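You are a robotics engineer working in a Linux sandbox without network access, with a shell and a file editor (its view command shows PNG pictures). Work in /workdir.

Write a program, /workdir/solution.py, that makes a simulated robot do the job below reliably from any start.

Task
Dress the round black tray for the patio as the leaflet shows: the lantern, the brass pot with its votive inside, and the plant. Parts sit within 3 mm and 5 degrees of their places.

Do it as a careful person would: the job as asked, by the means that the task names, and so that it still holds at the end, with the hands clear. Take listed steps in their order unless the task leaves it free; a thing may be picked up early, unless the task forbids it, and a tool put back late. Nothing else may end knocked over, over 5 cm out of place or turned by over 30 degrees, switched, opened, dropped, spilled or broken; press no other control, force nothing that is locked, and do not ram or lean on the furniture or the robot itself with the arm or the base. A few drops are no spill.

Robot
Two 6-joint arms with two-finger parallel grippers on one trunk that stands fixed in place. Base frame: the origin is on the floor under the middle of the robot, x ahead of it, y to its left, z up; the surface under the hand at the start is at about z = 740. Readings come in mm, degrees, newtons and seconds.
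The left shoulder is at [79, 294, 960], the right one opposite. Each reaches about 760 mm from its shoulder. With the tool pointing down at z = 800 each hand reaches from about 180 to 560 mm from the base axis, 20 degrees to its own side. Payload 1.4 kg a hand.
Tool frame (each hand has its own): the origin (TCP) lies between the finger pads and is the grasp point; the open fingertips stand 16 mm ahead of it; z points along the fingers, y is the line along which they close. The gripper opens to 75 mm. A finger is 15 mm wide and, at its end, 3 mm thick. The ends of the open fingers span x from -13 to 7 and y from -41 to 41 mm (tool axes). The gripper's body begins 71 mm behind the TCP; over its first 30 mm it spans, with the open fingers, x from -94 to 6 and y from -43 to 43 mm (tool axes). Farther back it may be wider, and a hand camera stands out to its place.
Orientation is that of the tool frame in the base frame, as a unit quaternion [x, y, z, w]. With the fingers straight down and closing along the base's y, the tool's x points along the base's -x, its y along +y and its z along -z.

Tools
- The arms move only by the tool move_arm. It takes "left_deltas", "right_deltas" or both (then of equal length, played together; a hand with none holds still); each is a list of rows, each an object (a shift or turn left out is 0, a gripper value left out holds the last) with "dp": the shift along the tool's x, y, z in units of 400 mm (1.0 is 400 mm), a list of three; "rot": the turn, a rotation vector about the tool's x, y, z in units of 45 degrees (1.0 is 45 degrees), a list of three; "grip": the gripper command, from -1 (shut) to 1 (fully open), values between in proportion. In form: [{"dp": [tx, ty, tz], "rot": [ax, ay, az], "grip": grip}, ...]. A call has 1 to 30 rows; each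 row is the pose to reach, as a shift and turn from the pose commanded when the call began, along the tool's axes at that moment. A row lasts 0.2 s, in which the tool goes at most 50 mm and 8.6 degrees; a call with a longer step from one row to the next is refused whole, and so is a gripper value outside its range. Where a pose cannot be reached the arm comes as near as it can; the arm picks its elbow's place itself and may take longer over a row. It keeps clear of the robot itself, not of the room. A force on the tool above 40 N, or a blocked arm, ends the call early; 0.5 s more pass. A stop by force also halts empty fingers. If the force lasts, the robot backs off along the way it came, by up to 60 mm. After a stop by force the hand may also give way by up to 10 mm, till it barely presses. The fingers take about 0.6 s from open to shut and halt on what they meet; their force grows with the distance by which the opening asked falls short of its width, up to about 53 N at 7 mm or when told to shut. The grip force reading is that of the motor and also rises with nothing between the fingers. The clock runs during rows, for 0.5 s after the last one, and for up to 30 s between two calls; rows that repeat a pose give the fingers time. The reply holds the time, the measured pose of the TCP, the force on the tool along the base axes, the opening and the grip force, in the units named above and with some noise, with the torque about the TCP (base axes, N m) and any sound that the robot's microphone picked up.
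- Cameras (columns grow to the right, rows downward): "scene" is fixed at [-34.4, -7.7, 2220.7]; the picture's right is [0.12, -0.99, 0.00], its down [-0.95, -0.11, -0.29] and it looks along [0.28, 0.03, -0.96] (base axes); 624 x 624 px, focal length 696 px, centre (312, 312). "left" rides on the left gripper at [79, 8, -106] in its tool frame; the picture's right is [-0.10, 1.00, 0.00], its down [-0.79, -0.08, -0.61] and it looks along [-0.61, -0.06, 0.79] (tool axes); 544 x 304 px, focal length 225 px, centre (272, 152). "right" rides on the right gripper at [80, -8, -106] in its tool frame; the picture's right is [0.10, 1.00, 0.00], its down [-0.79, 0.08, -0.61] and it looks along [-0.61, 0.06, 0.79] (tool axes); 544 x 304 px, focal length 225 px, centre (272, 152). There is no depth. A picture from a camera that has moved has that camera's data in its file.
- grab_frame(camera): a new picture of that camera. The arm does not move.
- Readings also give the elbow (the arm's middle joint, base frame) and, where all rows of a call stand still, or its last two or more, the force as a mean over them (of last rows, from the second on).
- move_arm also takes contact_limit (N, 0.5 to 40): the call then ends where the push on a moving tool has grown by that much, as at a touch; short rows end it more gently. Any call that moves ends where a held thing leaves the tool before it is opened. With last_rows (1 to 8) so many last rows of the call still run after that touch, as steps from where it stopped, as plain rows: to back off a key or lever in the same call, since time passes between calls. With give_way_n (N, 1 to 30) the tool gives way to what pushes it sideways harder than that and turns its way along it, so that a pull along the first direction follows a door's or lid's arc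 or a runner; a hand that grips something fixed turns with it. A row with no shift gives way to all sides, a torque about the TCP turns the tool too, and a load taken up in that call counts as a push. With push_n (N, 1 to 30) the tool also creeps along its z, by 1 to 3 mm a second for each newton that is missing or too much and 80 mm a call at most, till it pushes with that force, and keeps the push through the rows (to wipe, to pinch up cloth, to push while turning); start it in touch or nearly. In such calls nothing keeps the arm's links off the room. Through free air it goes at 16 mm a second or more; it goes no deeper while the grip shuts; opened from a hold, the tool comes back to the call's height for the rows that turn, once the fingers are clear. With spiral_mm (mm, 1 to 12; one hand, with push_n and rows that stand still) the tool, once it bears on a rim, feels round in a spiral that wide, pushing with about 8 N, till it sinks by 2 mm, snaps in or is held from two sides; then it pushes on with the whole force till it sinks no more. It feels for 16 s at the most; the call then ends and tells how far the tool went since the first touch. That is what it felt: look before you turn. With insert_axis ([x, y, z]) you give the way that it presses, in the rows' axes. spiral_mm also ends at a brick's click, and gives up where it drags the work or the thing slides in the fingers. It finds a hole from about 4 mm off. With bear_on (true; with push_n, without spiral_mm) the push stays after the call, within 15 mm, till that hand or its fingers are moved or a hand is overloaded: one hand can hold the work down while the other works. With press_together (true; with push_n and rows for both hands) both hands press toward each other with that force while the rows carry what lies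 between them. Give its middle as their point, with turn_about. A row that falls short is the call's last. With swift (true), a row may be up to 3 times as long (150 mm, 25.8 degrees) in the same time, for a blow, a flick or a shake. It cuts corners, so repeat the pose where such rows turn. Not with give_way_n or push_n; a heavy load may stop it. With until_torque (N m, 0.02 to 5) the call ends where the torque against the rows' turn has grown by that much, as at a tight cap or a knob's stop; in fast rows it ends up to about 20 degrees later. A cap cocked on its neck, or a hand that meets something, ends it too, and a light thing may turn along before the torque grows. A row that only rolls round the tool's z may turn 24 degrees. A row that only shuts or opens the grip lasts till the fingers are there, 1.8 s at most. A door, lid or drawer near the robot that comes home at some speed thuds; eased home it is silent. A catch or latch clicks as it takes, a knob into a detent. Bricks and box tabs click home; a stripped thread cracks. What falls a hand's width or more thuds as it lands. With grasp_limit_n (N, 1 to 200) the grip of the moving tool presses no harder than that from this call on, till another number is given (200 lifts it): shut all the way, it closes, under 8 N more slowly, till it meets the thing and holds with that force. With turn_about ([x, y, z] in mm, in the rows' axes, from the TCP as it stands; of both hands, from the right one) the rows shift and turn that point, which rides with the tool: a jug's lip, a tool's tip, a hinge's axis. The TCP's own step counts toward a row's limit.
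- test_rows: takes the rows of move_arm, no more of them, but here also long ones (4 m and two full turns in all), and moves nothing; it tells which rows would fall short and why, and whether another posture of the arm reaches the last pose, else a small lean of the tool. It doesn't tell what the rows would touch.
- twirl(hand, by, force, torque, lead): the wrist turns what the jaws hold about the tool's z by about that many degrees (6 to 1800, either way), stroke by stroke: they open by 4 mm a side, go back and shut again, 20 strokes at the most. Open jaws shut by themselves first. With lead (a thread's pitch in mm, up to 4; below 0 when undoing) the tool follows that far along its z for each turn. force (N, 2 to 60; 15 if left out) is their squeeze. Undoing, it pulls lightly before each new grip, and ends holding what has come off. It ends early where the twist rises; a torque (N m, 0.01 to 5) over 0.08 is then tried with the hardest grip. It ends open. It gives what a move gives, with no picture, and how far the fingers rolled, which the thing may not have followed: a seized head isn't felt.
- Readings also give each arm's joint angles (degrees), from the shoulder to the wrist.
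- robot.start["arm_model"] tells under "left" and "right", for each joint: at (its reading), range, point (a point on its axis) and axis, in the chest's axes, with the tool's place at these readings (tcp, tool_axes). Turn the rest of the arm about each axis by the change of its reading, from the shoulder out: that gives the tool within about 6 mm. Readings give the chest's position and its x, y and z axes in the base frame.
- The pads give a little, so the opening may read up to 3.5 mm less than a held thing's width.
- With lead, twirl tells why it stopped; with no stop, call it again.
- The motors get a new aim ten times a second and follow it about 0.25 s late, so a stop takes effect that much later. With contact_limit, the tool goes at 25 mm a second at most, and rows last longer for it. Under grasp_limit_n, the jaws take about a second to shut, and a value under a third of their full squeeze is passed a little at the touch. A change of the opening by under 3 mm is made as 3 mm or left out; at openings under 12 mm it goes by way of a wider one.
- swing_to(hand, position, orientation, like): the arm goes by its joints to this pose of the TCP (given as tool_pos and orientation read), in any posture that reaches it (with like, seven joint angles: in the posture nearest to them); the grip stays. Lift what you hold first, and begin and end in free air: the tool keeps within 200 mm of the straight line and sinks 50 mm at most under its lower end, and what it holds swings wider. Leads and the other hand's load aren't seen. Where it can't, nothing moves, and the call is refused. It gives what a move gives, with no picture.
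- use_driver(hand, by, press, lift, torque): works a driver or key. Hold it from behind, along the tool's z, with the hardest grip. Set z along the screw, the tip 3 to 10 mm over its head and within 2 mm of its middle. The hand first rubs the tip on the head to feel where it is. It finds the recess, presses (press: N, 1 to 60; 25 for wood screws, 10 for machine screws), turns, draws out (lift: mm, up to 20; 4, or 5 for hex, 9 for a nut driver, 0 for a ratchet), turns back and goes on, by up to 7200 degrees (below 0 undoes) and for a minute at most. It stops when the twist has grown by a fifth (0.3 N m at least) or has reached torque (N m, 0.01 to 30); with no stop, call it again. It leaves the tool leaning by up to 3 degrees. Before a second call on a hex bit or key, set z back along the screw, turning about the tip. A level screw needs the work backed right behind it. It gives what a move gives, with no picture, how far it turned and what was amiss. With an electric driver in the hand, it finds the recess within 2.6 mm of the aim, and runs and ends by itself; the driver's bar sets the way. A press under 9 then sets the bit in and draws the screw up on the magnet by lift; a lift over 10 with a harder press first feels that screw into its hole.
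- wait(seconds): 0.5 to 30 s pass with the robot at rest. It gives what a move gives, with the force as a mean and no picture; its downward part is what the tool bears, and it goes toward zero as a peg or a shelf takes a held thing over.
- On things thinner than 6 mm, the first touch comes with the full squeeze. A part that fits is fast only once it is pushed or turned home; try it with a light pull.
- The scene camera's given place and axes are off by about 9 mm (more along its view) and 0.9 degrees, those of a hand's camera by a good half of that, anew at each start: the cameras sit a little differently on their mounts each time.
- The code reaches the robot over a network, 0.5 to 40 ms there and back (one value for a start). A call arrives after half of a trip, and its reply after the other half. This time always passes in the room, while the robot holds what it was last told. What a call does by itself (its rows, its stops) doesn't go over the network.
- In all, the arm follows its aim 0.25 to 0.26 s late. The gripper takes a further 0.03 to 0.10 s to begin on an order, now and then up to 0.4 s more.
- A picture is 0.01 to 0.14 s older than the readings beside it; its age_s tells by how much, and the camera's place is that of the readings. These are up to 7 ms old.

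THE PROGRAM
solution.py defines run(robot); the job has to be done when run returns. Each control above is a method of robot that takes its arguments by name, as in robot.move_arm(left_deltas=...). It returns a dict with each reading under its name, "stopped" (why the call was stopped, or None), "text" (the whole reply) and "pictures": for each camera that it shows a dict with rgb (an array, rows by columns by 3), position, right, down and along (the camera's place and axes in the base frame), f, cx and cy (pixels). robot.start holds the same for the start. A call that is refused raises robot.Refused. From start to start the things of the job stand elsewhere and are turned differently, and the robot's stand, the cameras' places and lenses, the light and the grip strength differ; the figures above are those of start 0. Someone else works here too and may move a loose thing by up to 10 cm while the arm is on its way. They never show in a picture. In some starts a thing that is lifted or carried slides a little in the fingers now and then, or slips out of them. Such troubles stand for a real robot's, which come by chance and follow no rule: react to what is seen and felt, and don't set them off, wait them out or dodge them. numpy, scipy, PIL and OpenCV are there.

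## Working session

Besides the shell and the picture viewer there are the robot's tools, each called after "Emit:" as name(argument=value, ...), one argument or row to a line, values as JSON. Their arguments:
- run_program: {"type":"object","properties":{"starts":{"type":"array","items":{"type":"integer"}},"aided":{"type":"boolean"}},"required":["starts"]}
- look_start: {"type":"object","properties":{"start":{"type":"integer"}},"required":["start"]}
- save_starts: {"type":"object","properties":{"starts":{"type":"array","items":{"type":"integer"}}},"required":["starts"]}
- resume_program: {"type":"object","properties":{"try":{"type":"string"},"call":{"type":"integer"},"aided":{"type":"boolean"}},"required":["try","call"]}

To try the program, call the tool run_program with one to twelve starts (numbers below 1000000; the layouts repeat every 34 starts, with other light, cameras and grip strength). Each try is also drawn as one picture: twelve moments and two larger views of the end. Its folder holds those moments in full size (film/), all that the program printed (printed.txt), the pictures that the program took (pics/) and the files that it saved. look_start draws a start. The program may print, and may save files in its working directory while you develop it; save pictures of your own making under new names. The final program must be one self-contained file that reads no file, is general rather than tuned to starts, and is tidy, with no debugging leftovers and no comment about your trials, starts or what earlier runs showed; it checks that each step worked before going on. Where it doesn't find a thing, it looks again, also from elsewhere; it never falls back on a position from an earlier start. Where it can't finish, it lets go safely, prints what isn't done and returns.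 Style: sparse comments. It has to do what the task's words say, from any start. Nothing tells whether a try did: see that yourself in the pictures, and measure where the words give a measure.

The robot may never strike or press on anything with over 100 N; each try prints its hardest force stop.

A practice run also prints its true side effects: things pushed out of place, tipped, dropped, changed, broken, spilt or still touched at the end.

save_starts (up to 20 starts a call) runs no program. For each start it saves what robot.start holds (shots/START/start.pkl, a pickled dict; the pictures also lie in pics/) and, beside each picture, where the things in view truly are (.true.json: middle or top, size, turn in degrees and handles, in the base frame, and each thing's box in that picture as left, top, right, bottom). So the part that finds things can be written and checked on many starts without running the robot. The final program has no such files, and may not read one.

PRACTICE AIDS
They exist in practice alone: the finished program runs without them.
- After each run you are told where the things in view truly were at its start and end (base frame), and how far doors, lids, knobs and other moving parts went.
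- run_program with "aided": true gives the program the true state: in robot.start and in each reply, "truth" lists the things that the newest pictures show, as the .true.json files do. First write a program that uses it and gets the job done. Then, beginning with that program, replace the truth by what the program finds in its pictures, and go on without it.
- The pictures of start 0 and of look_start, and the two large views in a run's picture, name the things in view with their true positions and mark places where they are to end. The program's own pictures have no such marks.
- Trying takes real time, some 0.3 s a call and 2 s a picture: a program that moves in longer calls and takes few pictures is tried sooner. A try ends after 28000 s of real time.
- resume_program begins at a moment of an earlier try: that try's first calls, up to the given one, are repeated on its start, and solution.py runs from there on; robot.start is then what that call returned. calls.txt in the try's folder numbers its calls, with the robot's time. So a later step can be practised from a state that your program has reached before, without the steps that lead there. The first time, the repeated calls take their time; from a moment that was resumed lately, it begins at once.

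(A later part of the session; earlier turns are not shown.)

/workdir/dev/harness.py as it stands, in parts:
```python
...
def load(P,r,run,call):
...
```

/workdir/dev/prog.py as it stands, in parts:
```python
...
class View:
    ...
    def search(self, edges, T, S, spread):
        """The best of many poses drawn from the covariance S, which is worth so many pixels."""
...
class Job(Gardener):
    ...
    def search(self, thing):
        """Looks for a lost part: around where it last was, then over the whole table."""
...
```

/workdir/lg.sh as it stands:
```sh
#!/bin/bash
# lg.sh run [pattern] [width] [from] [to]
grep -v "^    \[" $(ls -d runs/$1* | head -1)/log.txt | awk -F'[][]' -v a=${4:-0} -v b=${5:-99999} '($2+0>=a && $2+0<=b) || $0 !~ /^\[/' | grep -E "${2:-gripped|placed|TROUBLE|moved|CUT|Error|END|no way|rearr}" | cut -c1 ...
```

```bash
cd /workdir; ./lg.sh 040_start415 '.' 175 886 948 | grep -v "true \[" | cut -c1-170
```

```text
[886] look 378 right sprg:58/95 blok:91/86
[888] look 379 right sprg:58/95 blok:168/100
[888] lifted sprig 36.1 [ 2.79 -0.38  0.32 -0.66  0.39 -0.26]
[891] look 380 right plar:142/93 sprg:56/54 slee:75/77 sprg:14/79
[893] look 381 left plar:151/94 sprg:30/77 tray:82/99 land:131/89 potd:80/98 lane:34/97 slee:32/72
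[893] over sprig [-8.05  4.78 62.13] 0.97
[895] look 382 left plar:203/98 sprg:46/89 tray:44/84 potd:89/84 lane:36/97 slee:49/76
[895] over sprig [-8.33  4.65 61.23] 1.18
[897] look 383 left plar:198/97 sprg:46/76 tray:40/88 potd:90/89 lane:35/100 slee:50/78
[897] over sprig [-8.39  4.47 60.58] 1.21
[899] look 384 left plar:185/97 sprg:42/88 tray:40/88 potd:90/79 lane:35/100 slee:50/72
[899] over sprig [-11.44   0.16  48.89] 0.92
[901] look 385 left plar:184/95 sprg:38/79 tray:39/85 potd:90/80 lane:34/100 slee:51/76
[901] over sprig [-4.13  0.31 38.81] 0.31
[903] look 386 left plar:181/95 sprg:32/81 tray:38/87 potd:90/84 lane:34/100 slee:51/75
[903] over sprig [-4.48 -2.06 37.11] 0.2
[905] look 387 left plar:179/96 sprg:32/78 tray:38/87 potd:90/82 lane:34/100 slee:51/75
[905] over sprig [-4.09 -2.45 36.74] 0.14
[907] look 388 left plar:177/98 sprg:33/73 tray:37/92 potd:91/84 lane:34/100 slee:50/76
[907] over sprig [-4.13 -2.95 36.67] 0.36
[909] look 389 left plar:175/98 sprg:34/62 tray:38/87 potd:92/86 land:15/100 lane:34/100 slee:50/76
[909] over sprig [-4.08 -3.01 36.39] 0.29
[911] look 390 left plar:192/93 sprg:34/74 tray:37/89 potd:93/85 land:15/100 lane:34/100 slee:50/74
[911] over sprig [ 0.25 -5.61 31.6 ] 2.49
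[914] look 391 left plar:178/95 sprg:38/89 tray:37/89 potd:94/83 land:16/100 lane:33/100 slee:50/76
[914] over sprig [-2.46 -4.26 38.41] 1.87
[916] look 392 left plar:190/96 sprg:38/92 tray:36/94 potd:94/81 land:16/100 lane:32/100 slee:52/75
[916] over sprig [ 0.62  4.31 42.05] 1.43
[918] look 393 left plar:187/95 sprg:38/89 tray:36/97 potd:94/87 land:16/100 lane:32/100 slee:52/75
[918] over sprig [-2.78  1.32 38.33] 0.76
[920] look 394 left plar:185/96 sprg:40/88 tray:34/94 potd:94/88 land:16/100 lane:32/100 slee:52/73
[920] over sprig [-0.96  0.02 38.71] 0.62
[922] look 395 left plar:191/94 sprg:32/88 tray:34/94 potd:94/84 land:18/100 lane:32/100 slee:52/73
[922] over sprig [ 1.1  -4.74 30.4 ] 1.7
[925] look 396 left plar:189/96 sprg:42/86 tray:34/100 potd:95/86 land:19/100 lane:32/100 slee:52/69
[925] over sprig [-5.48 -0.52 49.45] 2.17
[926] look 397 right plar:167/80 sprg:50/66 slee:44/36 sprg:16/88
[928] look 398 left plar:195/96 sprg:46/91 tray:40/92 potd:90/86 land:14/100 lane:34/100 slee:52/71
[928] over sprig [-13.62   5.49  53.38] 8.43
[930] look 399 left plar:186/98 sprg:46/91 tray:39/95 potd:91/86 lane:34/100 slee:52/73
[930] over sprig [-13.8    5.53  53.38] 8.41
[932] look 400 left plar:147/95 sprg:32/81 tray:81/100 land:124/90 potd:79/100 lane:32/97 slee:31/58
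[932] over sprig [-14.27   5.27  54.03] 8.71
[934] moved sprig 0.14 0.84 [  2.36 -18.59  -7.02  10.     4.22  -7.82]
[934] look 401 left plar:149/93 sprg:25/84 tray:80/100 land:123/89 potd:79/100 lane:32/100 slee:31/58
[934] over sprig [-13.05   1.65  49.84] 11.37
[936] look 402 left plar:147/91 sprg:29/14 tray:80/100 land:122/89 potd:79/100 lane:32/94 slee:31/55
[936] over sprig [ 7.18  0.59 45.25] 1.45
[938] look 403 left plar:146/90 sprg:28/14 tray:81/100 land:122/89 potd:79/100 lane:32/94 slee:31/55
[938] over sprig [ 7.37  1.87 45.84] 1.62
[940] moved sprig 0.07 0.7 [ -2.09 -12.57 -13.27   6.61   4.53  -6.73]
[940] look 404 left plar:145/93 sprg:27/70 tray:81/99 land:122/91 potd:79/100 lane:33/94 slee:31/55
[940] over sprig [-10.64   2.14  55.54] 10.02
[942] moved sprig 0.04 0.64 [ -1.56 -11.89 -14.42   5.72   4.67  -7.46]
[942] look 405 left plar:129/93 sprg:22/64 tray:81/100 land:121/89 potd:79/100 lane:33/97 slee:31/58
[942] over sprig [-8.03  3.89 60.6 ] 10.9
[944] moved planter 0.32 0.89 [ 2.64 -1.58 -2.69  3.29 -1.58  4.21]
[944] moved sprig 0.08 0.91 [  4.75 -18.02  -8.25   8.98   6.17  -9.08]
[944] look 406 left plar:107/89 sprg:22/91 tray:73/100 land:120/92 potd:78/100 lane:33/100 slee:31/61 blok:27/100
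[944] over sprig [-10.18   8.94  52.11] 17.08
[944] TROUBLE Trouble('the right arm cannot reach that far')
[948] look 407 right sprg:46/85 blok:93/98 tray:20/85 leat:24/92 sprg:18/100
```

```bash
cd /workdir; cat t138.py; python - <<'E'
import pickle,numpy as np
log=pickle.load(open('/workdir/runs/040_start415/log.pkl','rb'))
for c in range(888,948):
    n,k,r=log[c]
    if n=='move_arm' and 'right_deltas' not in k: continue
    t=r.get('truth') or []
    tcp=r.get('right_tool_pos')
    pl=[(x['centre'],x['tilt'],x.get('yaw',x.get('turn'))) for x in t if 'planter' in x['name']]
    sp=[(x['centre'],x['tilt']) for x in t if 'boxwood' in x['name'] and x['centre'][2]>800]
    if n=='move_arm': print(c,tcp,r.get('right_contact_force'),r.get('right_width'),r.get('right_joint angles'),pl,sp)
print(t[0])
E
```

```text
# sheet of raw pictures by call:  cols run call[:x,y,w]...   (crop about x,y of width w)
import sys,pickle,glob;sys.path.insert(0,'dev')
import numpy as np,cv2
from PIL import Image,ImageDraw
cols=int(sys.argv[1]);d=glob.glob(f'runs/{sys.argv[2]}*')[0];log=pickle.load(open(d+'/log.pkl','rb'));items=sys.argv[3:]
w=1500//cols;h=w*304//544
sheet=Image.new('RGB',(cols*w,-(-len(items)//cols)*h))
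for i,it in enumerate(items):
    c,*crop=it.split(':');p=list(log[int(c)][2]['pictures'].values())[0]
    im=Image.fromarray(cv2.imdecode(p['png'],cv2.IMREAD_COLOR))
    if crop:
        x,y,s=map(int,crop[0].split(','));im=im.crop((x-s//2,y-s*152//544,x+s//2,y+s*152//544))
    im=im.resize((w,h),Image.LANCZOS);ImageDraw.Draw(im).text((3,3),c,fill=(255,255,0));sheet.paste(im,(i%cols*w,i//cols*h))
sheet.save('tmp/sheet.png')
889 [356.0, -103.1, 947.3] [-8.1, -3.4, -2.2] 36.1 [21.3, 17.6, 0.0, 94.4, 67.1, 78.4, 82.4] [([414.0, 58.0, 794.0], 0, -90.0)] [([440.0, 35.0, 858.0], 0), ([439.0, 83.0, 858.0], 0), ([349.0, -93.0, 931.0], 60)]
890 [371.5, 98.0, 953.9] [-0.2, -0.4, 3.6] 36.1 [61.6, 30.8, 0.0, 80.0, 37.4, 131.8, 51.3] [([414.0, 58.0, 794.0], 0, -90.0)] [([440.0, 35.0, 858.0], 0), ([439.0, 83.0, 858.0], 0), ([381.0, 88.0, 921.0], 1)]
898 [373.0, 93.7, 938.5] [-3.5, -5.4, 0.7] 36.1 [60.9, 31.8, 0.0, 81.1, 37.0, 130.6, 51.2] [([414.0, 58.0, 794.0], 0, -90.0)] [([440.0, 35.0, 858.0], 0), ([439.0, 83.0, 858.0], 0), ([379.0, 84.0, 906.0], 1)]
900 [380.4, 91.8, 929.2] [-1.7, 0.2, 3.0] 36.1 [59.9, 31.7, 0.0, 83.7, 32.8, 130.0, 50.6] [([414.0, 58.0, 794.0], 0, -90.0)] [([440.0, 35.0, 858.0], 0), ([439.0, 83.0, 858.0], 0), ([386.0, 83.0, 897.0], 1)]
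902 [380.3, 89.7, 927.0] [-3.5, -6.4, -0.1] 36.1 [59.8, 31.8, 0.0, 84.0, 33.0, 130.1, 50.5] [([414.0, 58.0, 794.0], 0, -90.0)] [([440.0, 35.0, 858.0], 0), ([439.0, 83.0, 858.0], 0), ([386.0, 81.0, 895.0], 1)]
904 [380.8, 89.3, 926.7] [-4.4, -6.8, -1.1] 36.1 [59.8, 31.8, 0.0, 84.0, 33.0, 130.2, 50.5] [([414.0, 58.0, 794.0], 0, -90.0)] [([440.0, 35.0, 858.0], 0), ([439.0, 83.0, 858.0], 0), ([386.0, 80.0, 894.0], 1)]
906 [380.8, 89.3, 926.7] [-3.2, -4.4, 0.4] 36.1 [59.8, 31.8, 0.0, 84.0, 32.9, 130.1, 50.4] [([414.0, 58.0, 794.0], 0, -90.0)] [([440.0, 35.0, 858.0], 0), ([439.0, 83.0, 858.0], 0), ([387.0, 80.0, 894.0], 1)]
908 [380.9, 89.0, 926.5] [-3.8, -3.8, -0.5] 36.1 [59.8, 31.8, 0.0, 84.0, 32.9, 130.1, 50.4] [([414.0, 58.0, 794.0], 0, -90.0)] [([440.0, 35.0, 858.0], 0), ([439.0, 83.0, 858.0], 0), ([387.0, 80.0, 894.0], 1)]
910 [387.4, 89.0, 922.5] [-1.6, -2.1, 6.4] 36.1 [59.8, 31.9, 0.0, 86.2, 28.4, 132.2, 49.6] [([414.0, 59.0, 794.0], 0, -90.0)] [([440.0, 35.0, 858.0], 0), ([439.0, 83.0, 858.0], 0), ([392.0, 80.0, 892.0], 6)]
912 [383.8, 85.3, 933.7] [1.2, 0.2, -4.5] 36.3 [60.0, 30.4, 0.0, 85.9, 30.6, 132.6, 49.7] [([414.0, 59.0, 794.0], 0, -90.0)] [([440.0, 35.0, 858.0], 0), ([439.0, 83.0, 858.0], 0), ([389.0, 74.0, 900.0], 7)]
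913 [377.5, 93.0, 931.5] [5.1, 8.8, 0.8] 36.3 [61.1, 28.9, 0.0, 90.1, 24.9, 132.7, 50.1] [([414.0, 59.0, 794.0], 0, -90.0)] [([439.0, 35.0, 858.0], 0), ([439.0, 83.0, 858.0], 0), ([384.0, 83.0, 898.0], 6)]
915 [382.9, 95.2, 934.8] [3.2, 6.5, -1.6] 36.3 [60.2, 28.3, 0.0, 90.6, 23.0, 130.9, 50.6] [([414.0, 59.0, 794.0], 0, -90.0)] [([439.0, 35.0, 858.0], 0), ([439.0, 83.0, 858.0], 0), ([387.0, 88.0, 900.0], 7)]
917 [382.3, 92.2, 929.0] [-2.7, -4.5, 0.7] 36.3 [59.8, 28.5, 0.0, 90.8, 23.8, 130.2, 50.6] [([414.0, 59.0, 794.0], 0, -90.0)] [([440.0, 35.0, 858.0], 0), ([439.0, 83.0, 858.0], 0), ([386.0, 85.0, 897.0], 8)]
919 [383.0, 91.2, 930.4] [-1.6, -2.3, 3.0] 36.3 [59.9, 28.6, 0.0, 90.7, 23.6, 131.1, 50.3] [([414.0, 59.0, 794.0], 0, -90.0)] [([440.0, 35.0, 858.0], 0), ([439.0, 83.0, 858.0], 0), ([388.0, 83.0, 898.0], 7)]
921 [384.8, 90.7, 922.1] [0.7, -0.3, 7.3] 36.3 [60.4, 28.8, 0.0, 93.5, 19.2, 133.1, 49.5] [([414.0, 59.0, 794.0], 0, -90.0)] [([439.0, 35.0, 858.0], 0), ([439.0, 83.0, 858.0], 0), ([391.0, 81.0, 891.0], 10)]
923 [383.6, 85.6, 945.8] [1.3, 0.3, -5.1] 36.3 [60.3, 26.6, 0.0, 91.3, 23.8, 133.3, 49.4] [([414.0, 59.0, 794.0], 0, -90.0)] [([439.0, 35.0, 858.0], 0), ([439.0, 83.0, 858.0], 0), ([388.0, 77.0, 912.0], 10)]
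924 [379.3, 92.5, 944.4] [5.1, 9.6, 1.1] 36.3 [61.3, 26.2, 0.0, 93.2, 20.3, 134.0, 49.1] [([414.0, 59.0, 794.0], 0, -90.0)] [([439.0, 35.0, 858.0], 0), ([439.0, 83.0, 858.0], 0), ([385.0, 84.0, 911.0], 9)]
933 [384.0, 95.2, 939.8] [0.6, -0.1, 5.1] 36.0 [63.8, 28.0, 0.0, 97.5, 8.6, 144.0, 44.5] [([414.0, 59.0, 794.0], 0, -90.0)] [([439.0, 35.0, 858.0], 0), ([439.0, 83.0, 858.0], 0), ([390.0, 86.0, 910.0], 12)]
935 [383.6, 88.8, 938.2] [-0.1, -0.8, 6.1] 35.8 [65.8, 27.7, 0.0, 111.0, -21.8, 151.9, 32.8] [([414.0, 59.0, 794.0], 0, -90.0)] [([439.0, 35.0, 858.0], 0), ([439.0, 83.0, 858.0], 0), ([390.0, 83.0, 910.0], 13)]
937 [383.6, 90.5, 938.1] [-1.3, -7.7, 2.4] 35.8 [65.8, 27.8, 0.0, 110.9, -22.0, 151.6, 32.7] [([414.0, 59.0, 794.0], 0, -90.0)] [([439.0, 35.0, 858.0], 0), ([439.0, 83.0, 858.0], 0), ([390.0, 83.0, 910.0], 13)]
939 [383.7, 91.4, 938.4] [-0.1, -7.7, 3.0] 35.8 [65.8, 27.9, 0.0, 110.7, -22.0, 151.6, 32.8] [([414.0, 59.0, 794.0], 0, -90.0)] [([439.0, 35.0, 858.0], 0), ([439.0, 83.0, 858.0], 0), ([391.0, 84.0, 910.0], 13)]
941 [388.5, 87.9, 935.1] [0.9, -0.7, 6.2] 35.8 [66.5, 33.6, 0.0, 116.4, -52.0, 156.3, 17.9] [([414.0, 59.0, 794.0], 0, -90.0)] [([439.0, 35.0, 858.0], 0), ([439.0, 83.0, 858.0], 0), ([395.0, 84.0, 909.0], 16)]
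943 [393.6, 90.7, 929.4] [-1.9, -8.0, 10.9] 36.0 [66.6, 44.2, 0.0, 116.7, -85.0, 155.7, 2.5] [([410.0, 61.0, 794.0], 0, -96.0)] [([429.0, 33.0, 858.0], 4), ([441.0, 85.0, 858.0], 5), ([399.0, 88.0, 907.0], 21)]
945 [342.9, -35.6, 941.7] [-0.3, 1.6, -4.6] 36.0 [49.2, -8.6, 0.0, 145.4, -20.6, 109.2, 18.2] [([410.0, 63.0, 794.0], 0, -97.0)] [([428.0, 34.0, 858.0], 4), ([439.0, 86.0, 858.0], 4), ([334.0, -47.0, 920.0], 52)]
946 [276.9, -201.3, 850.9] [-1.0, -0.3, 3.2] 36.0 [21.8, -9.3, 0.0, 143.9, 26.0, 79.0, -29.0] [([410.0, 63.0, 794.0], 0, -97.0)] [([428.0, 34.0, 858.0], 4), ([439.0, 86.0, 858.0], 4), ([268.0, -218.0, 850.0], 94)]
947 [282.4, -199.0, 783.9] [-0.7, 1.2, 5.4] 36.0 [21.9, 4.8, 0.0, 151.3, 3.6, 79.0, -28.9] [([410.0, 63.0, 794.0], 0, -97.0)] [([428.0, 34.0, 858.0], 4), ([439.0, 86.0, 858.0], 4)]
{'name': 'round tray', 'centre': [406.0, 144.0, 750.0], 'size': [322.0, 322.0, 21.0], 'yaw': -90.0, 'tilt': 0, 'foot_top_z': [740.0, 761.0]}
```

```bash
cd /workdir; python t138.py 3 040_start415 909:272,100,260 911:272,100,260 922:272,100,260 926 928:272,100,260 932:272,100,260 934:272,100,260 936:272,100,260 940:272,100,260 942:272,100,260 944:272,100,260 948; grep -n "SPRIG\|sprig" src/b_shapes.py | head -20
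```

```text
133:LEAVES, SPRIG_DEPTH = 101., 34.
175:    'sprig': Shape(
```

View /workdir/tmp/sheet.png

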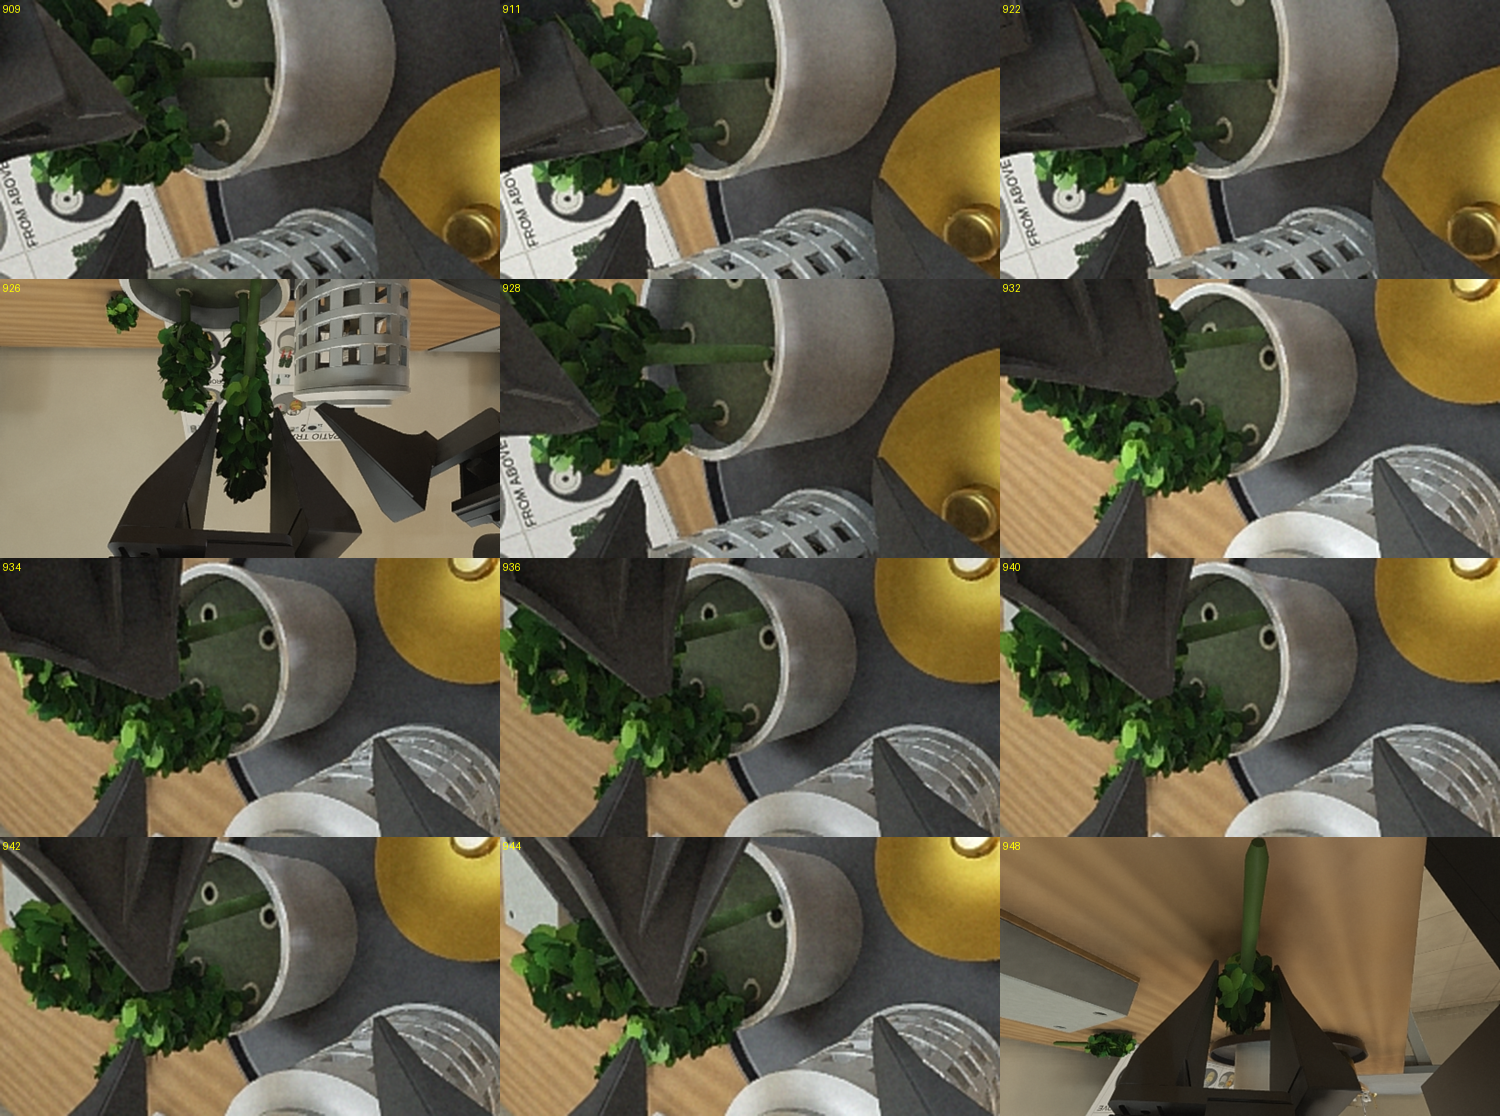

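```bash
cd /workdir; grep -n "play r" runs/040_start415/log.txt | awk -F'[][]' '$2>=889 && $2<=925' | cut -c1-200; cat > t142.py <<'E'
# right-arm moves with true sprig near the hand:  run from to
import sys,pickle,glob,numpy as np
from scipy.spatial.transform import Rotation as Ro
d=glob.glob(f'runs/{sys.argv[1]}*')[0];log=pickle.load(open(d+'/log.pkl','rb'))
over={}
import re
for l in open(d+'/log.txt'):
    m=re.match(r'\[(\d+)\] over sprig (.*)',l)
    if m: over[int(m[1])]=m[2]
for c in range(int(sys.argv[2]),int(sys.argv[3])+1):
    n,k,r=log[c]
    if n!='move_arm' or 'right_deltas' not in k: continue
    tcp=np.array(r['right_tool_pos']);R=Ro.from_quat(r['right_orientation']).as_matrix()
    t=r.get('truth') or []
    sp=sorted([(np.linalg.norm(np.array(x['centre'])-tcp),x['centre'],x['tilt'],x['yaw']) for x in t if 'boxwood' in x['name']])[:1]
    s=sp and sp[0]
    print(c,tcp,'pitch %.0f'%np.degrees(np.arccos(-R[2,2])),'w',r['right_width'],'F',r['right_grasp_force'],s and (s[1],s[2]),s and np.round(R.T@(np.array(s[1])-tcp)),over.get(c+1,''))
E
python t142.py 040_start433 775 808; echo; python t142.py 040_start433 1045 1072; sed -n 128,136p src/b_shapes.py; sed -n 172,185p src/b_shapes.py
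```

```text
1823:    [890] play r 53 q [ 61.66  30.75  80.02  37.45 -41.8   51.29] err [ 0.57 -1.16  2.86 -2.3  -0.27  0.03] way [ 1  1  1 -1 -1 -1]
1841:    [898] play r 6 q [ 60.92  31.76  81.06  36.98 -40.6   51.2 ] err [ 0.44 -1.13  2.18 -0.57  0.09 -0.02] way [-1  1 -1  1  1  0]
1845:    [900] play r 6 q [ 59.91  31.7   83.71  32.81 -40.    50.6 ] err [ 0.44 -0.58  2.1  -1.71 -0.18  0.26] way [-1  1  1 -1  1 -1]
1849:    [902] play r 5 q [ 59.83  31.78  83.95  32.96 -40.09  50.51] err [ 0.27 -0.61  1.63 -0.74  0.08  0.22] way [-1  1 -1  1 -1 -1]
1853:    [904] play r 5 q [ 59.8   31.82  83.95  32.95 -40.19  50.51] err [ 0.25 -0.59  1.68 -0.79 -0.02  0.22] way [-1  1 -1  1 -1 -1]
1857:    [906] play r 5 q [ 59.78  31.8   83.98  32.88 -40.11  50.4 ] err [ 0.24 -0.66  1.84 -0.99  0.02  0.11] way [-1  1 -1  1  0 -1]
1861:    [908] play r 5 q [ 59.75  31.81  84.    32.9  -40.11  50.4 ] err [ 0.23 -0.53  1.6  -0.69 -0.06  0.09] way [-1  1 -1  1  0 -1]
1865:    [910] play r 6 q [ 59.76  31.89  86.24  28.44 -42.22  49.59] err [ 0.19 -1.32  1.65 -2.08 -2.   -0.71] way [-1  1  1 -1 -1 -1]
1869:    [912] play r 7 q [ 60.01  30.41  85.91  30.61 -42.6   49.7 ] err [ 0.27 -0.42  1.94 -0.99 -0.39  0.13] way [ 0 -1 -1  1  0  0]
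1870:    [913] play r 6 q [ 61.09  28.89  90.07  24.88 -42.7   50.1 ] err [ 0.34 -0.44  2.2  -1.79 -0.16  0.27] way [ 1 -1  1 -1  0  1]
1874:    [915] play r 5 q [ 60.14  28.28  90.61  23.01 -40.92  50.59] err [ 0.35 -0.41  0.79 -1.35 -0.11  0.15] way [-1 -1 -1 -1  1  1]
1878:    [917] play r 5 q [ 59.81  28.58  90.75  23.74 -40.17  50.61] err [ 0.22 -0.49  1.31 -1.39 -0.06 -0.04] way [-1  1 -1  1  1  0]
1882:    [919] play r 5 q [ 59.96  28.59  90.73  23.63 -41.09  50.3 ] err [ 0.07 -0.17  0.34 -0.17  0.16  0.04] way [ 0  1 -1  0 -1 -1]
1886:    [921] play r 7 q [ 60.37  28.87  93.47  19.16 -43.09  49.51] err [-0.09 -0.92  1.04 -1.42 -1.38 -0.51] way [ 1  1  1 -1 -1 -1]
1890:    [923] play r 13 q [ 60.27  26.58  91.3   23.81 -43.31  49.4 ] err [-0.03 -0.18  2.18 -1.62 -0.26 -0.08] way [ 0 -1 -1  1  0  0]
1891:    [924] play r 5 q [ 61.3   26.25  93.22  20.3  -43.99  49.1 ] err [ 0.14  0.15  1.58 -1.45 -0.03 -0.06] way [ 1 -1  1 -1 -1 -1]
776 [ 288.9 -334.7  756.9] pitch 35 w 64.0 F 0.1 ([271.0, -342.0, 762.0], 90) [18. -3.  7.] 
778 [ 296.1 -335.4  758.5] pitch 34 w 41.2 F 3.0 ([271.0, -343.0, 762.0], 90) [24. -2. 12.] 
779 [ 296.2 -335.4  758.6] pitch 34 w 36.3 F 6.7 ([271.0, -344.0, 762.0], 90) [24. -3. 12.] 
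780 [ 296.3 -335.4  758.6] pitch 34 w 36.3 F 7.5 ([271.0, -344.0, 762.0], 90) [24. -3. 12.] 
782 [ 297.9 -335.8  791.3] pitch 34 w 36.3 F 7.5 ([272.0, -344.0, 793.0], 90) [23. -3. 14.] 
784 [ 287.8 -113.4  994.7] pitch 51 w 36.3 F 6.7 ([298.0, -125.0, 940.0], 7) [ 42. -15.  35.] 
785 [287.4 -97.6 971.7] pitch 55 w 36.3 F 6.6 ([301.0, -107.0, 917.0], 3) [ 42. -16.  35.] 
794 [ 285.7 -100.8  953.4] pitch 57 w 36.3 F 7.2 ([300.0, -108.0, 897.0], 2) [ 44. -14.  36.] [-8.11 -1.46 40.81] 1.34
796 [ 292.5 -104.3  950.6] pitch 57 w 36.3 F 7.2 ([305.0, -111.0, 895.0], 2) [ 44. -12.  35.] [-2.16 -4.62 39.38] 1.61
798 [ 293.6 -102.5  947.3] pitch 58 w 36.3 F 7.2 ([307.0, -110.0, 892.0], 3) [ 44. -14.  34.] [-2.85 -3.65 35.42] 2.3
800 [ 289.6 -104.   949.9] pitch 58 w 36.3 F 6.7 ([302.0, -113.0, 894.0], 3) [ 45. -14.  33.] 
801 [ 290.8 -103.8  947.9] pitch 60 w 36.0 F 5.9 ([303.0, -112.0, 892.0], 6) [ 47. -13.  32.] [-8.48 -9.14 33.51] 5.22
803 [ 286.6 -106.7  948. ] pitch 59 w 36.0 F 6.9 ([298.0, -116.0, 892.0], 6) [ 47. -13.  31.] 
804 [ 290.7 -105.8  947.9] pitch 64 w 36.0 F 6.4 ([301.0, -114.0, 891.0], 9) [ 50. -12.  27.] [-13.23 -14.05  32.42] 8.65
806 [ 286.2 -108.2  947.6] pitch 63 w 36.0 F 6.8 ([296.0, -119.0, 892.0], 10) [ 49. -14.  26.] 
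807 [ 291.2 -106.1  951.2] pitch 72 w 36.0 F 6.4 ([303.0, -114.0, 894.0], 11) [ 53. -14.  21.] [-11.06 -16.01  36.56] 9.93

1046 [ 254.8 -434.6  760.7] pitch 32 w 63.7 F 0.0 ([257.0, -392.0, 762.0], 90) [37.  6. 21.] 
1048 [ 260.8 -440.1  761. ] pitch 31 w 40.6 F 6.2 ([271.0, -394.0, 762.0], 90) [39. 14. 23.] 
1049 [ 261.1 -439.9  761.1] pitch 31 w 38.0 F 4.5 ([271.0, -394.0, 762.0], 90) [38. 14. 23.] 
1050 [ 261.1 -439.9  761.1] pitch 31 w 38.0 F 4.8 ([271.0, -394.0, 762.0], 90) [38. 14. 23.] 
1052 [ 267.2 -443.4  791.8] pitch 31 w 38.0 F 5.1 ([276.0, -397.0, 791.0], 90) [38. 13. 25.] 
1054 [ 283.9 -292.4  955. ] pitch 19 w 38.0 F 5.0 ([266.0, -288.0, 921.0], 42) [28. -1. 26.] 
1055 [ 291.4 -162.8  972.8] pitch 60 w 38.0 F 4.8 ([300.0, -166.0, 921.0], 2) [44. -5. 29.] 
1064 [ 294.7 -159.4  962.7] pitch 62 w 38.0 F 5.3 ([302.0, -162.0, 911.0], 6) [45. -4. 27.] [ -9.84 -11.86  52.81] 5.57
1066 [ 300.1 -153.5  961. ] pitch 69 w 38.0 F 5.1 ([306.0, -158.0, 910.0], 11) [48. -4. 19.] [ -9.47 -12.53  51.81] 11.28
1068 [ 298.8 -153.9  960.2] pitch 81 w 38.0 F 5.4 ([309.0, -157.0, 910.0], 13) [50. -5. 11.] [ 9.54  7.3  50.65] 3.2
1070 [ 301.3 -159.3  960.6] pitch 81 w 38.0 F 5.5 ([310.0, -162.0, 911.0], 12) [49. -3. 11.] [ -5.37 -17.13  52.73] 11.48
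1072 [ 316.3 -243.9  964. ] pitch 31 w 38.0 F 5.4 ([292.0, -249.0, 939.0], 62) [34. -3.  9.] 
HOLES = circle(34.6, 78.1, (45 + 90 * np.arange(4)) * RAD)
SOCKETS = circle(56.6, 40., (45 + 90 * np.arange(4)) * RAD)
FINGER = np.array([[-42, 0, -37.9], [-16.7, 0, 1.6], [-4.5, 0, 15.4], [5.7, 0, 15.3], [7.2, 2.1, 14.1],
                   [9.3, 5.7, -15.4], [12.5, 18.1, -53.8], [17.4, 15.1, -63.2]])
OPEN = 75.
LEAVES, SPRIG_DEPTH = 101., 34.

SHAPES = {
    'tray': Shape(
        [(56.6, 96.7, PALE, IN, ALL), (51.1, 96.6, PALE, OUT, ALL)]
        + [(r, z, PALE, side, ALL, x, y) for x, y, z in HOLES for r, side in ((7.05, IN), (4.05, OUT))],
        paint=[(53.8, 97, 'white'), (12, 80, 'moss')], kg=.4, waist=49),
    'sprig': Shape(
        [(0, 0), (3.5, 2), (3.5, 62), (17, 72), (22, 90), (22, 118), (12, 136), (0, 138)],
        walls=[(3.5, 5, 3.5, 55, GREEN)], kg=.02, tip=True, give=4, waist=LEAVES),
    'block': Shape(
        [(-55, 0), (55, 0), (55, 40), (-55, 40)], depth=110,
        lines=outline([(55, 55, 40), (-55, 55, 40), (-55, -55, 40), (55, -55, 40), (55, 55, 40)], PALE),
        rings=[(4.3, z, PALE, OUT, ALL, x, y) for x, y, z in SOCKETS],
        paint=[(48, 40, 'white'), (20, 40, 'white')]),
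    'leaflet': Shape(
        [(0, 0), (193, 0), (193, 2), (6, 2), (48, 80), (134, 110), (134, 265)], depth=420,
        lines=outline([(80, 210, 158), (0, 210, 1), (0, -210, 1), (80, -210, 158)], PALE)),
```

```bash
cd /workdir; cat dev/harness.py; cat > t143.py <<'E'
# joint errors after moves, before and after the first cut of that arm
import re,glob,numpy as np,sys
for d in sorted(sum([glob.glob(f'runs/{r}*') for r in sys.argv[1:]],[])):
    rows={'l':[[]],'r':[[]]};why={'l':[],'r':[]}
    for l in open(d+'/log.txt'):
        m=re.search(r'\[(\d+)\] play (.) (\d+) q \[(.*?)\] err \[(.*?)\]',l)
        if m: rows[m[2]][-1].append(np.array(m[5].split(),float))
        m=re.search(r'\[(\d+)\] CUT (.)\w+ (\w+)',l)
        if m:
            for s in ('lr' if m[3]=='stopped' else m[2]): rows[s].append([]);why[s].append(m[1]+m[2]+m[3][0])
    for s in 'lr':
        print(d[5:],s,' | '.join((w+' ' if w else '')+f'n{len(x)} '+str(np.round(np.median(np.abs(x),0)[:4],2)) for w,x in zip(['']+why[s],rows[s]) if len(x)>5))
E
python t143.py 040 036
```

```text
import sys,pickle,traceback,time,os,json
import numpy as np,cv2
class Proxy:
    def __init__(s,robot,DBG):
        s.r=robot;s.start=robot.start;s.Refused=robot.Refused;s.log=[('start',{},robot.start)];s.D=DBG;s.seen=[];s.note(robot.start)
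    def note(s,r):
        new=r.get('truth') or []
        s.seen=[t for t in s.seen if not any(t['name']==x['name'] and ('sprig' != t['name'][-5:] or np.linalg.norm(np.subtract(t['centre'],x['centre']))<25) for x in new)]+list(new)
        s.D.truth=s.seen
    def __getattr__(s,n):
        if n.startswith('__'): raise AttributeError(n)
        def f(**k):
            r=getattr(s.r,n)(**k);s.D.call+=1;s.log.append((n,k,dict(r,pictures={c:dict(p,png=cv2.imencode('.png',p['rgb'])[1],rgb=None) for c,p in r.get('pictures',{}).items()})))
            if n=='grab_frame': s.note(r)
            return r
        return f
def snapshot(job,name):
    r=job.robot;job.robot=None;pickle.dump(job,open(name,'wb'));job.robot=r
def harness(robot,P,body):
    P.DBG.out=open('log.txt','w');P.DBG.snap=True;P.DBG.snaps={};P.DBG.call=P.DBG.n=0;r=Proxy(robot,P.DBG);t=time.process_time()
    try: body(r)
    except Exception:
        print(traceback.format_exc()[-600:]);P.dbg(traceback.format_exc())
    P.dbg('END cpu',time.process_time()-t,'calls',P.DBG.call)
    pickle.dump([(n,k,{'truth':x.get('truth')}) for n,k,x in r.log],open('truth.pkl','wb'))
    pickle.dump(r.log,open('log.pkl','wb'));pickle.dump(P.DBG.snaps,open('snaps.pkl','wb'))
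def report(P,job,truth=None):
    truth=truth or P.DBG.truth
    for t in job.known():
        c=(t.pose()@[0,0,t.shape.height/2,1])[:3] if t.name!='leaflet' else (t.pose()@[96,0,132,1])[:3]
        m=[x for x in truth if x['name'].endswith(t.name)]
        if m:
            x=min(m,key=lambda x:np.linalg.norm(c-x['centre']));z=t.pose()[:3,2]
            yaw=np.arctan2(z[1],z[0]) if t.name=='sprig' else np.arctan2(*t.pose()[1::-1,0])
            P.dbg('REP',t.name,c,'err',c-x['centre'],'tilt',t.tilt()/P.RAD,x['tilt'],'yaw',yaw/P.RAD,x['yaw'])
    P.dbg('unknown',[t.name for t in [*job.parts.values(),*job.sprigs] if t.T is None])
class Replay:
    """replays a logged run, as long as the calls are of the same kind"""
    class Refused(Exception): pass
    def __init__(s,d): s.log=pickle.load(open(d+'/log.pkl','rb'));s.start=s.log[0][2];s.k=0
    def __getattr__(s,n):
        if n.startswith('__'): raise AttributeError(n)
        def f(**k):
            s.k+=1;assert s.log[s.k][0]==n,(s.k,n);return s.log[s.k][2]
        return f
def load(P,r,run,call):
    job=pickle.load(open(f'/workdir/runs/{run}/job{call}.pkl','rb'));job.robot=r;P.DBG.call=call
    for t in [*job.parts.values(),*job.sprigs]: t.shape=P.SHAPES[t.name]
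    fresh=object.__new__(P.Job);r0=pickle.load(open(f'/workdir/shots/0/start.pkl','rb'))
    class R: start=r0
    fresh.__init__(R)
    for k,v in vars(fresh).items():
        if not hasattr(job,k): setattr(job,k,v)
    for a,b in zip([*job.arms,*job.parts.values(),*job.sprigs],[*fresh.arms,*fresh.parts.values(),*fresh.sprigs]):
        for k,v in vars(b).items():
            if not hasattr(a,k): setattr(a,k,v)
    for n,s in fresh.seats.items(): s.host=job.parts[s.host.name];job.seats[n]=s
    return job

def rgb_of(log,call,name):
    return cv2.imdecode(log[call][2]['pictures'][name]['png'],cv2.IMREAD_COLOR)
class Past:
    """the job as it was when a call's picture had just been taken"""
    def __init__(s,run):
        import glob
        d=sorted(glob.glob(f'/workdir/runs/{run}*'))[0];s.log=pickle.load(open(d+'/log.pkl','rb'));s.snaps=pickle.load(open(d+'/snaps.pkl','rb'));s.dir=d
    def at(s,call):
        job,arm,first=pickle.loads(s.snaps[call]);pic=dict(s.log[call][2]['pictures'][arm.name]);pic['rgb']=rgb_of(s.log,call,arm.name)
        class R:
            def grab_frame(_,camera): return {'pictures':{camera:pic}}
        job.robot=R();return job,arm,first
036_start374 l n113 [0.12 0.18 0.25 0.21]
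036_start374 r n168 [0.11 0.17 0.16 0.19]
036_start378 l n146 [0.09 0.16 0.26 0.21]
036_start378 r n186 [0.08 0.14 0.22 0.2 ]
036_start383 l n120 [0.1  0.15 0.23 0.22]
036_start383 r n170 [0.09 0.13 0.18 0.23]
036_start384 l n90 [0.09 0.14 0.18 0.22]
036_start384 r n169 [0.09 0.12 0.19 0.19]
036_start388 l n92 [0.08 0.15 0.19 0.17]
036_start388 r n185 [0.07 0.13 0.16 0.19]
036_start390 l n105 [0.07 0.14 0.19 0.17]
036_start390 r n183 [0.07 0.14 0.2  0.22]
036_start392 l n93 [0.1  0.11 0.22 0.18]
036_start392 r n192 [0.1  0.12 0.18 0.21]
036_start397 l n88 [0.09 0.12 0.16 0.2 ]
036_start397 r n192 [0.09 0.12 0.24 0.21]
036_start400 l n191 [0.1  0.15 0.21 0.23]
036_start400 r n176 [0.1  0.13 0.18 0.18]
036_start403 l n97 [0.07 0.11 0.17 0.17] | 336ls n100 [0.1  0.12 0.2  0.16] | 563ls n48 [0.09 0.09 0.16 0.13]
036_start403 r n50 [0.11 0.1  0.12 0.12] | 336ls n6 [0.1  0.06 0.16 0.18] | 563ls n73 [0.08 0.1  0.12 0.19] | 856rN n49 [0.27 0.18 0.13 0.18]
040_start415 l n271 [0.11 0.2  0.21 0.2 ]
040_start415 r n49 [0.16 0.19 0.27 0.21] | 466rN n76 [0.18 0.27 0.68 0.24] | 823rN n145 [0.18 0.31 0.86 0.67]
040_start420 l n131 [0.07 0.17 0.21 0.19] | 654lN n6 [4.42 0.3  2.6  1.5 ]
040_start420 r n167 [0.1  0.11 0.16 0.19]
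040_start421 l n78 [0.1  0.12 0.17 0.18] | 295ls n45 [0.07 0.1  0.19 0.23]
040_start421 r n48 [0.08 0.15 0.18 0.15] | 295ls n104 [0.08 0.12 0.17 0.18]
040_start423 l n167 [0.1  0.14 0.18 0.2 ]
040_start423 r n230 [0.1  0.15 0.2  0.18]
040_start425 l n95 [0.11 0.16 0.2  0.14]
040_start425 r n181 [0.1  0.16 0.16 0.2 ]
040_start428 l n98 [0.08 0.1  0.18 0.18]
040_start428 r n166 [0.09 0.12 0.14 0.17]
040_start429 l n25 [0.05 0.2  0.15 0.16] | 160ls n56 [0.08 0.29 0.44 0.35]
040_start429 r n46 [0.06 0.16 0.16 0.15] | 160ls n49 [0.08 0.12 0.2  0.18]
040_start430 l n120 [0.1  0.13 0.15 0.18]
040_start430 r n169 [0.1  0.12 0.2  0.2 ]
040_start432 l n106 [0.11 0.11 0.16 0.2 ]
040_start432 r n176 [0.1  0.12 0.16 0.17]
040_start433 l n92 [0.09 0.12 0.2  0.16] | 510rs n56 [0.18 0.1  0.19 0.15]
040_start433 r n130 [0.09 0.13 0.16 0.21] | 510rs n324 [0.29 0.5  0.95 0.55]
```

```bash
cd /workdir; grep -E "play l|CUT|TROUBLE|go left" runs/040_start420/log.txt | tail -14 | cut -c1-200; cat > t144.py <<'E'
import sys,pickle,glob,numpy as np
d=glob.glob(f'runs/{sys.argv[1]}*')[0];log=pickle.load(open(d+'/log.pkl','rb'))
for c in map(int,sys.argv[2:]):
    n,k,r=log[c];side='left' if 'left_deltas' in k else 'right'
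    print(c,side,len(k[side+'_deltas']),[np.round(np.array(x['dp'])*400).tolist() for x in k[side+'_deltas'][-3:]])
    print('\n'.join(l for l in r['text'].splitlines() if not re.match(r'(left|right)_|chest',l) or l.startswith((side+'_tool',side+'_joint'))) if (re:=__import__('re')) else '')
E
python t144.py 040_start420 653 654 655; python t144.py 040_start415 464 465 466 467 822 823 824;  python t144.py 040_start433 510 511; grep -E "play r|CUT" runs/040_start415/log.txt | awk -F'[][]' '($2>=458 && $2<=480) || ($2>=815 && $2<=835)' | cut -c1-170
```

```text
    [653] go left 3 [414.45 135.73 953.68] [ -9.12  18.69  96.73  49.06 -36.16 -18.99]
[654] CUT left None ['left hand out of reach, approached as far as the arm can']
    [654] go left 3 [368.79  49.85 857.75] [-60.41  21.02 147.93 -37.86  35.14 102.55]
    [655] play l 23 q [-61.47  21.98 148.79 -34.71  34.11  99.8 ] err [-1.06  0.97  0.86  3.15 -1.02 -2.75] way [-1  1  1 -1  1 -1]
    [677] go left 2 [ 146.73  526.82 1035.94] [72. -5. 95. 80.  0.  0.]
    [679] play l 48 q [67.29 -4.5  91.4  82.1   4.99 -3.1 ] err [-4.71  0.5  -3.6   2.1   4.99 -3.1 ] way [ 1  1 -1  1 -1 -1]
    [681] go left 1 [433.16 203.31 999.82] [  3.62  16.95  90.23  70.03 -29.86 -85.46]
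    [682] play l 20 q [  2.36  20.28  88.12  71.33 -27.32 -85.49] err [-1.26  3.33 -2.11  1.3   2.55 -0.04] way [-1  1 -1 -1 -1 -1]
    [683] go left 1 [ 145.97  525.96 1035.85] [72. -5. 95. 80.  0.  0.]
    [684] play l 22 q [67.62 -4.89 92.19 81.58  5.11 -2.5 ] err [-4.38  0.11 -2.81  1.58  5.11 -2.5 ] way [ 1  1 -1 -1 -1  1]
    [687] go left 1 [ 146.13  526.28 1035.86] [72. -5. 95. 80.  0.  0.]
    [688] play l 6 q [67.55 -4.91 92.48 81.39  5.24 -2.69] err [-4.45  0.09 -2.52  1.39  5.24 -2.69] way [ 1  1  1 -1 -1  1]
    [690] go left 1 [ 146.14  526.3  1035.86] [72. -5. 95. 80.  0.  0.]
    [691] play l 6 q [67.2  -5.1  92.31 81.41  5.4  -2.8 ] err [-4.8  -0.1  -2.69  1.41  5.4  -2.8 ] way [ 1 -1  1 -1 -1  1]
464 right 30 [[356.0, 293.0, -100.0], [389.0, 300.0, -103.0], [423.0, 306.0, -106.0]]
time_s: 842.9
right_tool_pos: [278.5, -30.9, 1057.3]
right_joint angles: [49.6, -15.6, 0.0, 110.6, 41.5, 99.2, 52.2]
right joints allow a turn about the tool's z of: [60.0, -180.0]
465 right 13 [[115.0, 51.0, 123.0], [119.0, 47.0, 128.0], [119.0, 47.0, 128.0]]
time_s: 844.7
right_tool_pos: [262.3, 102.1, 1051.4]
right_joint angles: [61.1, 2.2, 0.0, 100.3, 27.6, 95.7, 49.6]
right hand out of reach, approached as far as the arm can: row 6 (row 6: the arm would meet the other arm; short by 16.0 mm and 3.0 degrees)
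right joints allow a turn about the tool's z of: [70.0, -170.0]
466 right 10 [[6.0, -68.0, 5.0], [6.0, -72.0, 5.0], [6.0, -72.0, 5.0]]
time_s: 845.6
right_tool_pos: [259.6, 102.1, 1050.9]
right_joint angles: [60.8, 2.2, 0.0, 100.3, 27.6, 93.6, 47.7]
right hand out of reach, approached as far as the arm can: row 2 (row 2: the arm would meet the other arm; short by 3.0 mm and 1.0 degrees)
right joints allow a turn about the tool's z of: [70.0, -170.0]
467 right 30 [[-61.0, 29.0, -176.0], [-57.0, 23.0, -178.0], [-55.0, 19.0, -179.0]]
time_s: 852.3
right_tool_pos: [227.8, 5.6, 1197.5]
right_joint angles: [59.9, -19.6, 0.0, 92.8, 41.5, 89.0, 7.4]
right joints allow a turn about the tool's z of: [110.0, -120.0]
822 right 6 [[-8.0, 11.0, -14.0], [-8.0, 11.0, -14.0], [-8.0, 11.0, -14.0]]
time_s: 1450.8
right_tool_pos: [598.8, -211.0, 778.8]
right_joint angles: [4.2, 80.1, 0.0, 21.2, 68.3, 83.5, 44.7]
right joints allow a turn about the tool's z of: [70.0, 0.0]
823 right 9 [[-31.0, 68.0, -202.0], [-32.0, 70.0, -216.0], [-32.0, 70.0, -216.0]]
time_s: 1452.2
right_tool_pos: [615.6, -209.9, 849.2]
right_joint angles: [4.2, 72.4, 0.0, 21.5, 68.8, 83.5, 44.7]
right hand out of reach, approached as far as the arm can: row 4 (row 4: the arm can't take that pose from this posture; short by 11.0 mm and 1.0 degrees)
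right joints allow a turn about the tool's z of: [0.0, 0.0]
824 right 7 [[14.0, -6.0, -92.0], [17.0, -7.0, -104.0], [17.0, -7.0, -104.0]]
time_s: 1454.2
right_tool_pos: [573.7, -214.9, 954.1]
right_joint angles: [3.9, 53.8, 0.0, 33.4, 74.6, 83.4, 44.3]
right joints allow a turn about the tool's z of: [70.0, -20.0]
510 right 14 [[-12.0, -6.0, 37.0], [-12.0, -6.0, 40.0], [-12.0, -6.0, 40.0]]
time_s: 941.0
right_tool_pos: [578.7, -445.5, 762.1]
right_joint angles: [-10.6, 77.4, 0.0, 30.3, 62.1, 97.2, -37.3]
right joints allow a turn about the tool's z of: [30.0, -80.0]
stops so far: 1, the hardest at 40 N
stopped in row 14 (right hand): the force on the tool passed its limit at 40 N (the readings are from after the stop); the commanded pose is now the measured one
511 right 6 [[-1.0, -3.0, -5.0], [-1.0, -3.0, -5.0], [-1.0, -3.0, -5.0]]
time_s: 942.7
right_tool_pos: [583.9, -446.6, 767.6]
right_joint angles: [-10.7, 76.8, 0.0, 30.2, 61.3, 97.2, -37.3]
right joints allow a turn about the tool's z of: [20.0, -80.0]
stops so far: 1, the hardest at 40 N
[465] CUT right None ['right hand out of reach, approached as far as the arm can']
[466] CUT right None ['right hand out of reach, approached as far as the arm can']
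    [468] play r 40 q [60.61  8.1  96.1  39.1   1.2   5.7 ] err [ 0.27 -0.03  0.82 -0.08  1.09 -0.56] way [ 1  1 -1  1  1 -1]
    [471] play r 34 q [-69.98  -4.3   93.47  80.28  -0.89   1.4 ] err [ 2.02  0.7  -1.53  0.28 -0.89  1.4 ] way [-1  1 -1  1 -1  1]
    [816] play r 16 q [ 3.65 75.09 34.72 61.64  6.39 44.49] err [-0.2   2.76 -3.92  3.05 -0.61 -0.12] way [ 1  1  1 -1  1  0]
    [818] play r 5 q [ 4.22 73.2  35.39 59.89  6.61 44.6 ] err [ 0.46  1.15 -3.27  1.26 -0.33  0.06] way [ 1 -1  1 -1  1  0]
    [820] play r 5 q [ 3.99 77.39 28.02 64.04  6.7  44.69] err [ 0.04  1.52 -3.48  1.69 -0.18 -0.23] way [-1  1 -1  1  1  1]
[823] CUT right None ['right hand out of reach, approached as far as the arm can']
    [824] play r 7 q [ 3.93 53.79 33.41 74.63  6.61 44.3 ] err [ 0.22 -2.22  2.8  -1.48  0.01  0.04] way [-1 -1  1  1  1 -1]
    [825] play r 20 q [  8.18  54.95  42.61  47.49  21.29 -65.3 ] err [ 0.32 -0.57  3.32 -2.35 -0.22 -0.05] way [ 1  1  1 -1  1 -1]
    [827] play r 10 q [ 23.89  52.57  45.69  48.5  -11.31 -64.1 ] err [ 0.4  -1.94  4.05 -3.43 -0.39  0.11] way [ 1  1 -1  1 -1  1]
    [829] play r 11 q [  2.04  53.28  44.28  47.79   2.61 -88.  ] err [-0.22 -0.07 -0.24 -1.02 -0.19  0.13] way [-1  1 -1  1  1 -1]
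    [831] play r 11 q [ 10.61  40.86  58.28  67.1  -16.4  -60.6 ] err [ 0.24 -1.29  2.52 -2.3  -0.63 -0.26] way [ 1 -1  1  1 -1  1]
    [833] play r 9 q [ 28.01  26.42  82.    58.79 -16.09 -58.5 ] err [-0.15 -0.52  2.08 -2.22 -0.09 -0.31] way [ 1 -1  1 -1  1  1]
    [835] play r 7 q [ 23.    17.07  94.6   66.72 -17.21 -52.  ] err [ 0.33 -0.02  1.44 -1.71 -0.3   0.5 ] way [-1 -1  1  1  1  1]Traceback (most recent call last):
  File "/workdir/t144.py", line 5, in <module>
    print(c,side,len(k[side+'_deltas']),[np.round(np.array(x['dp'])*400).tolist() for x in k[side+'_deltas'][-3:]])
                     ~^^^^^^^^^^^^^^^^
KeyError: 'right_deltas'
```

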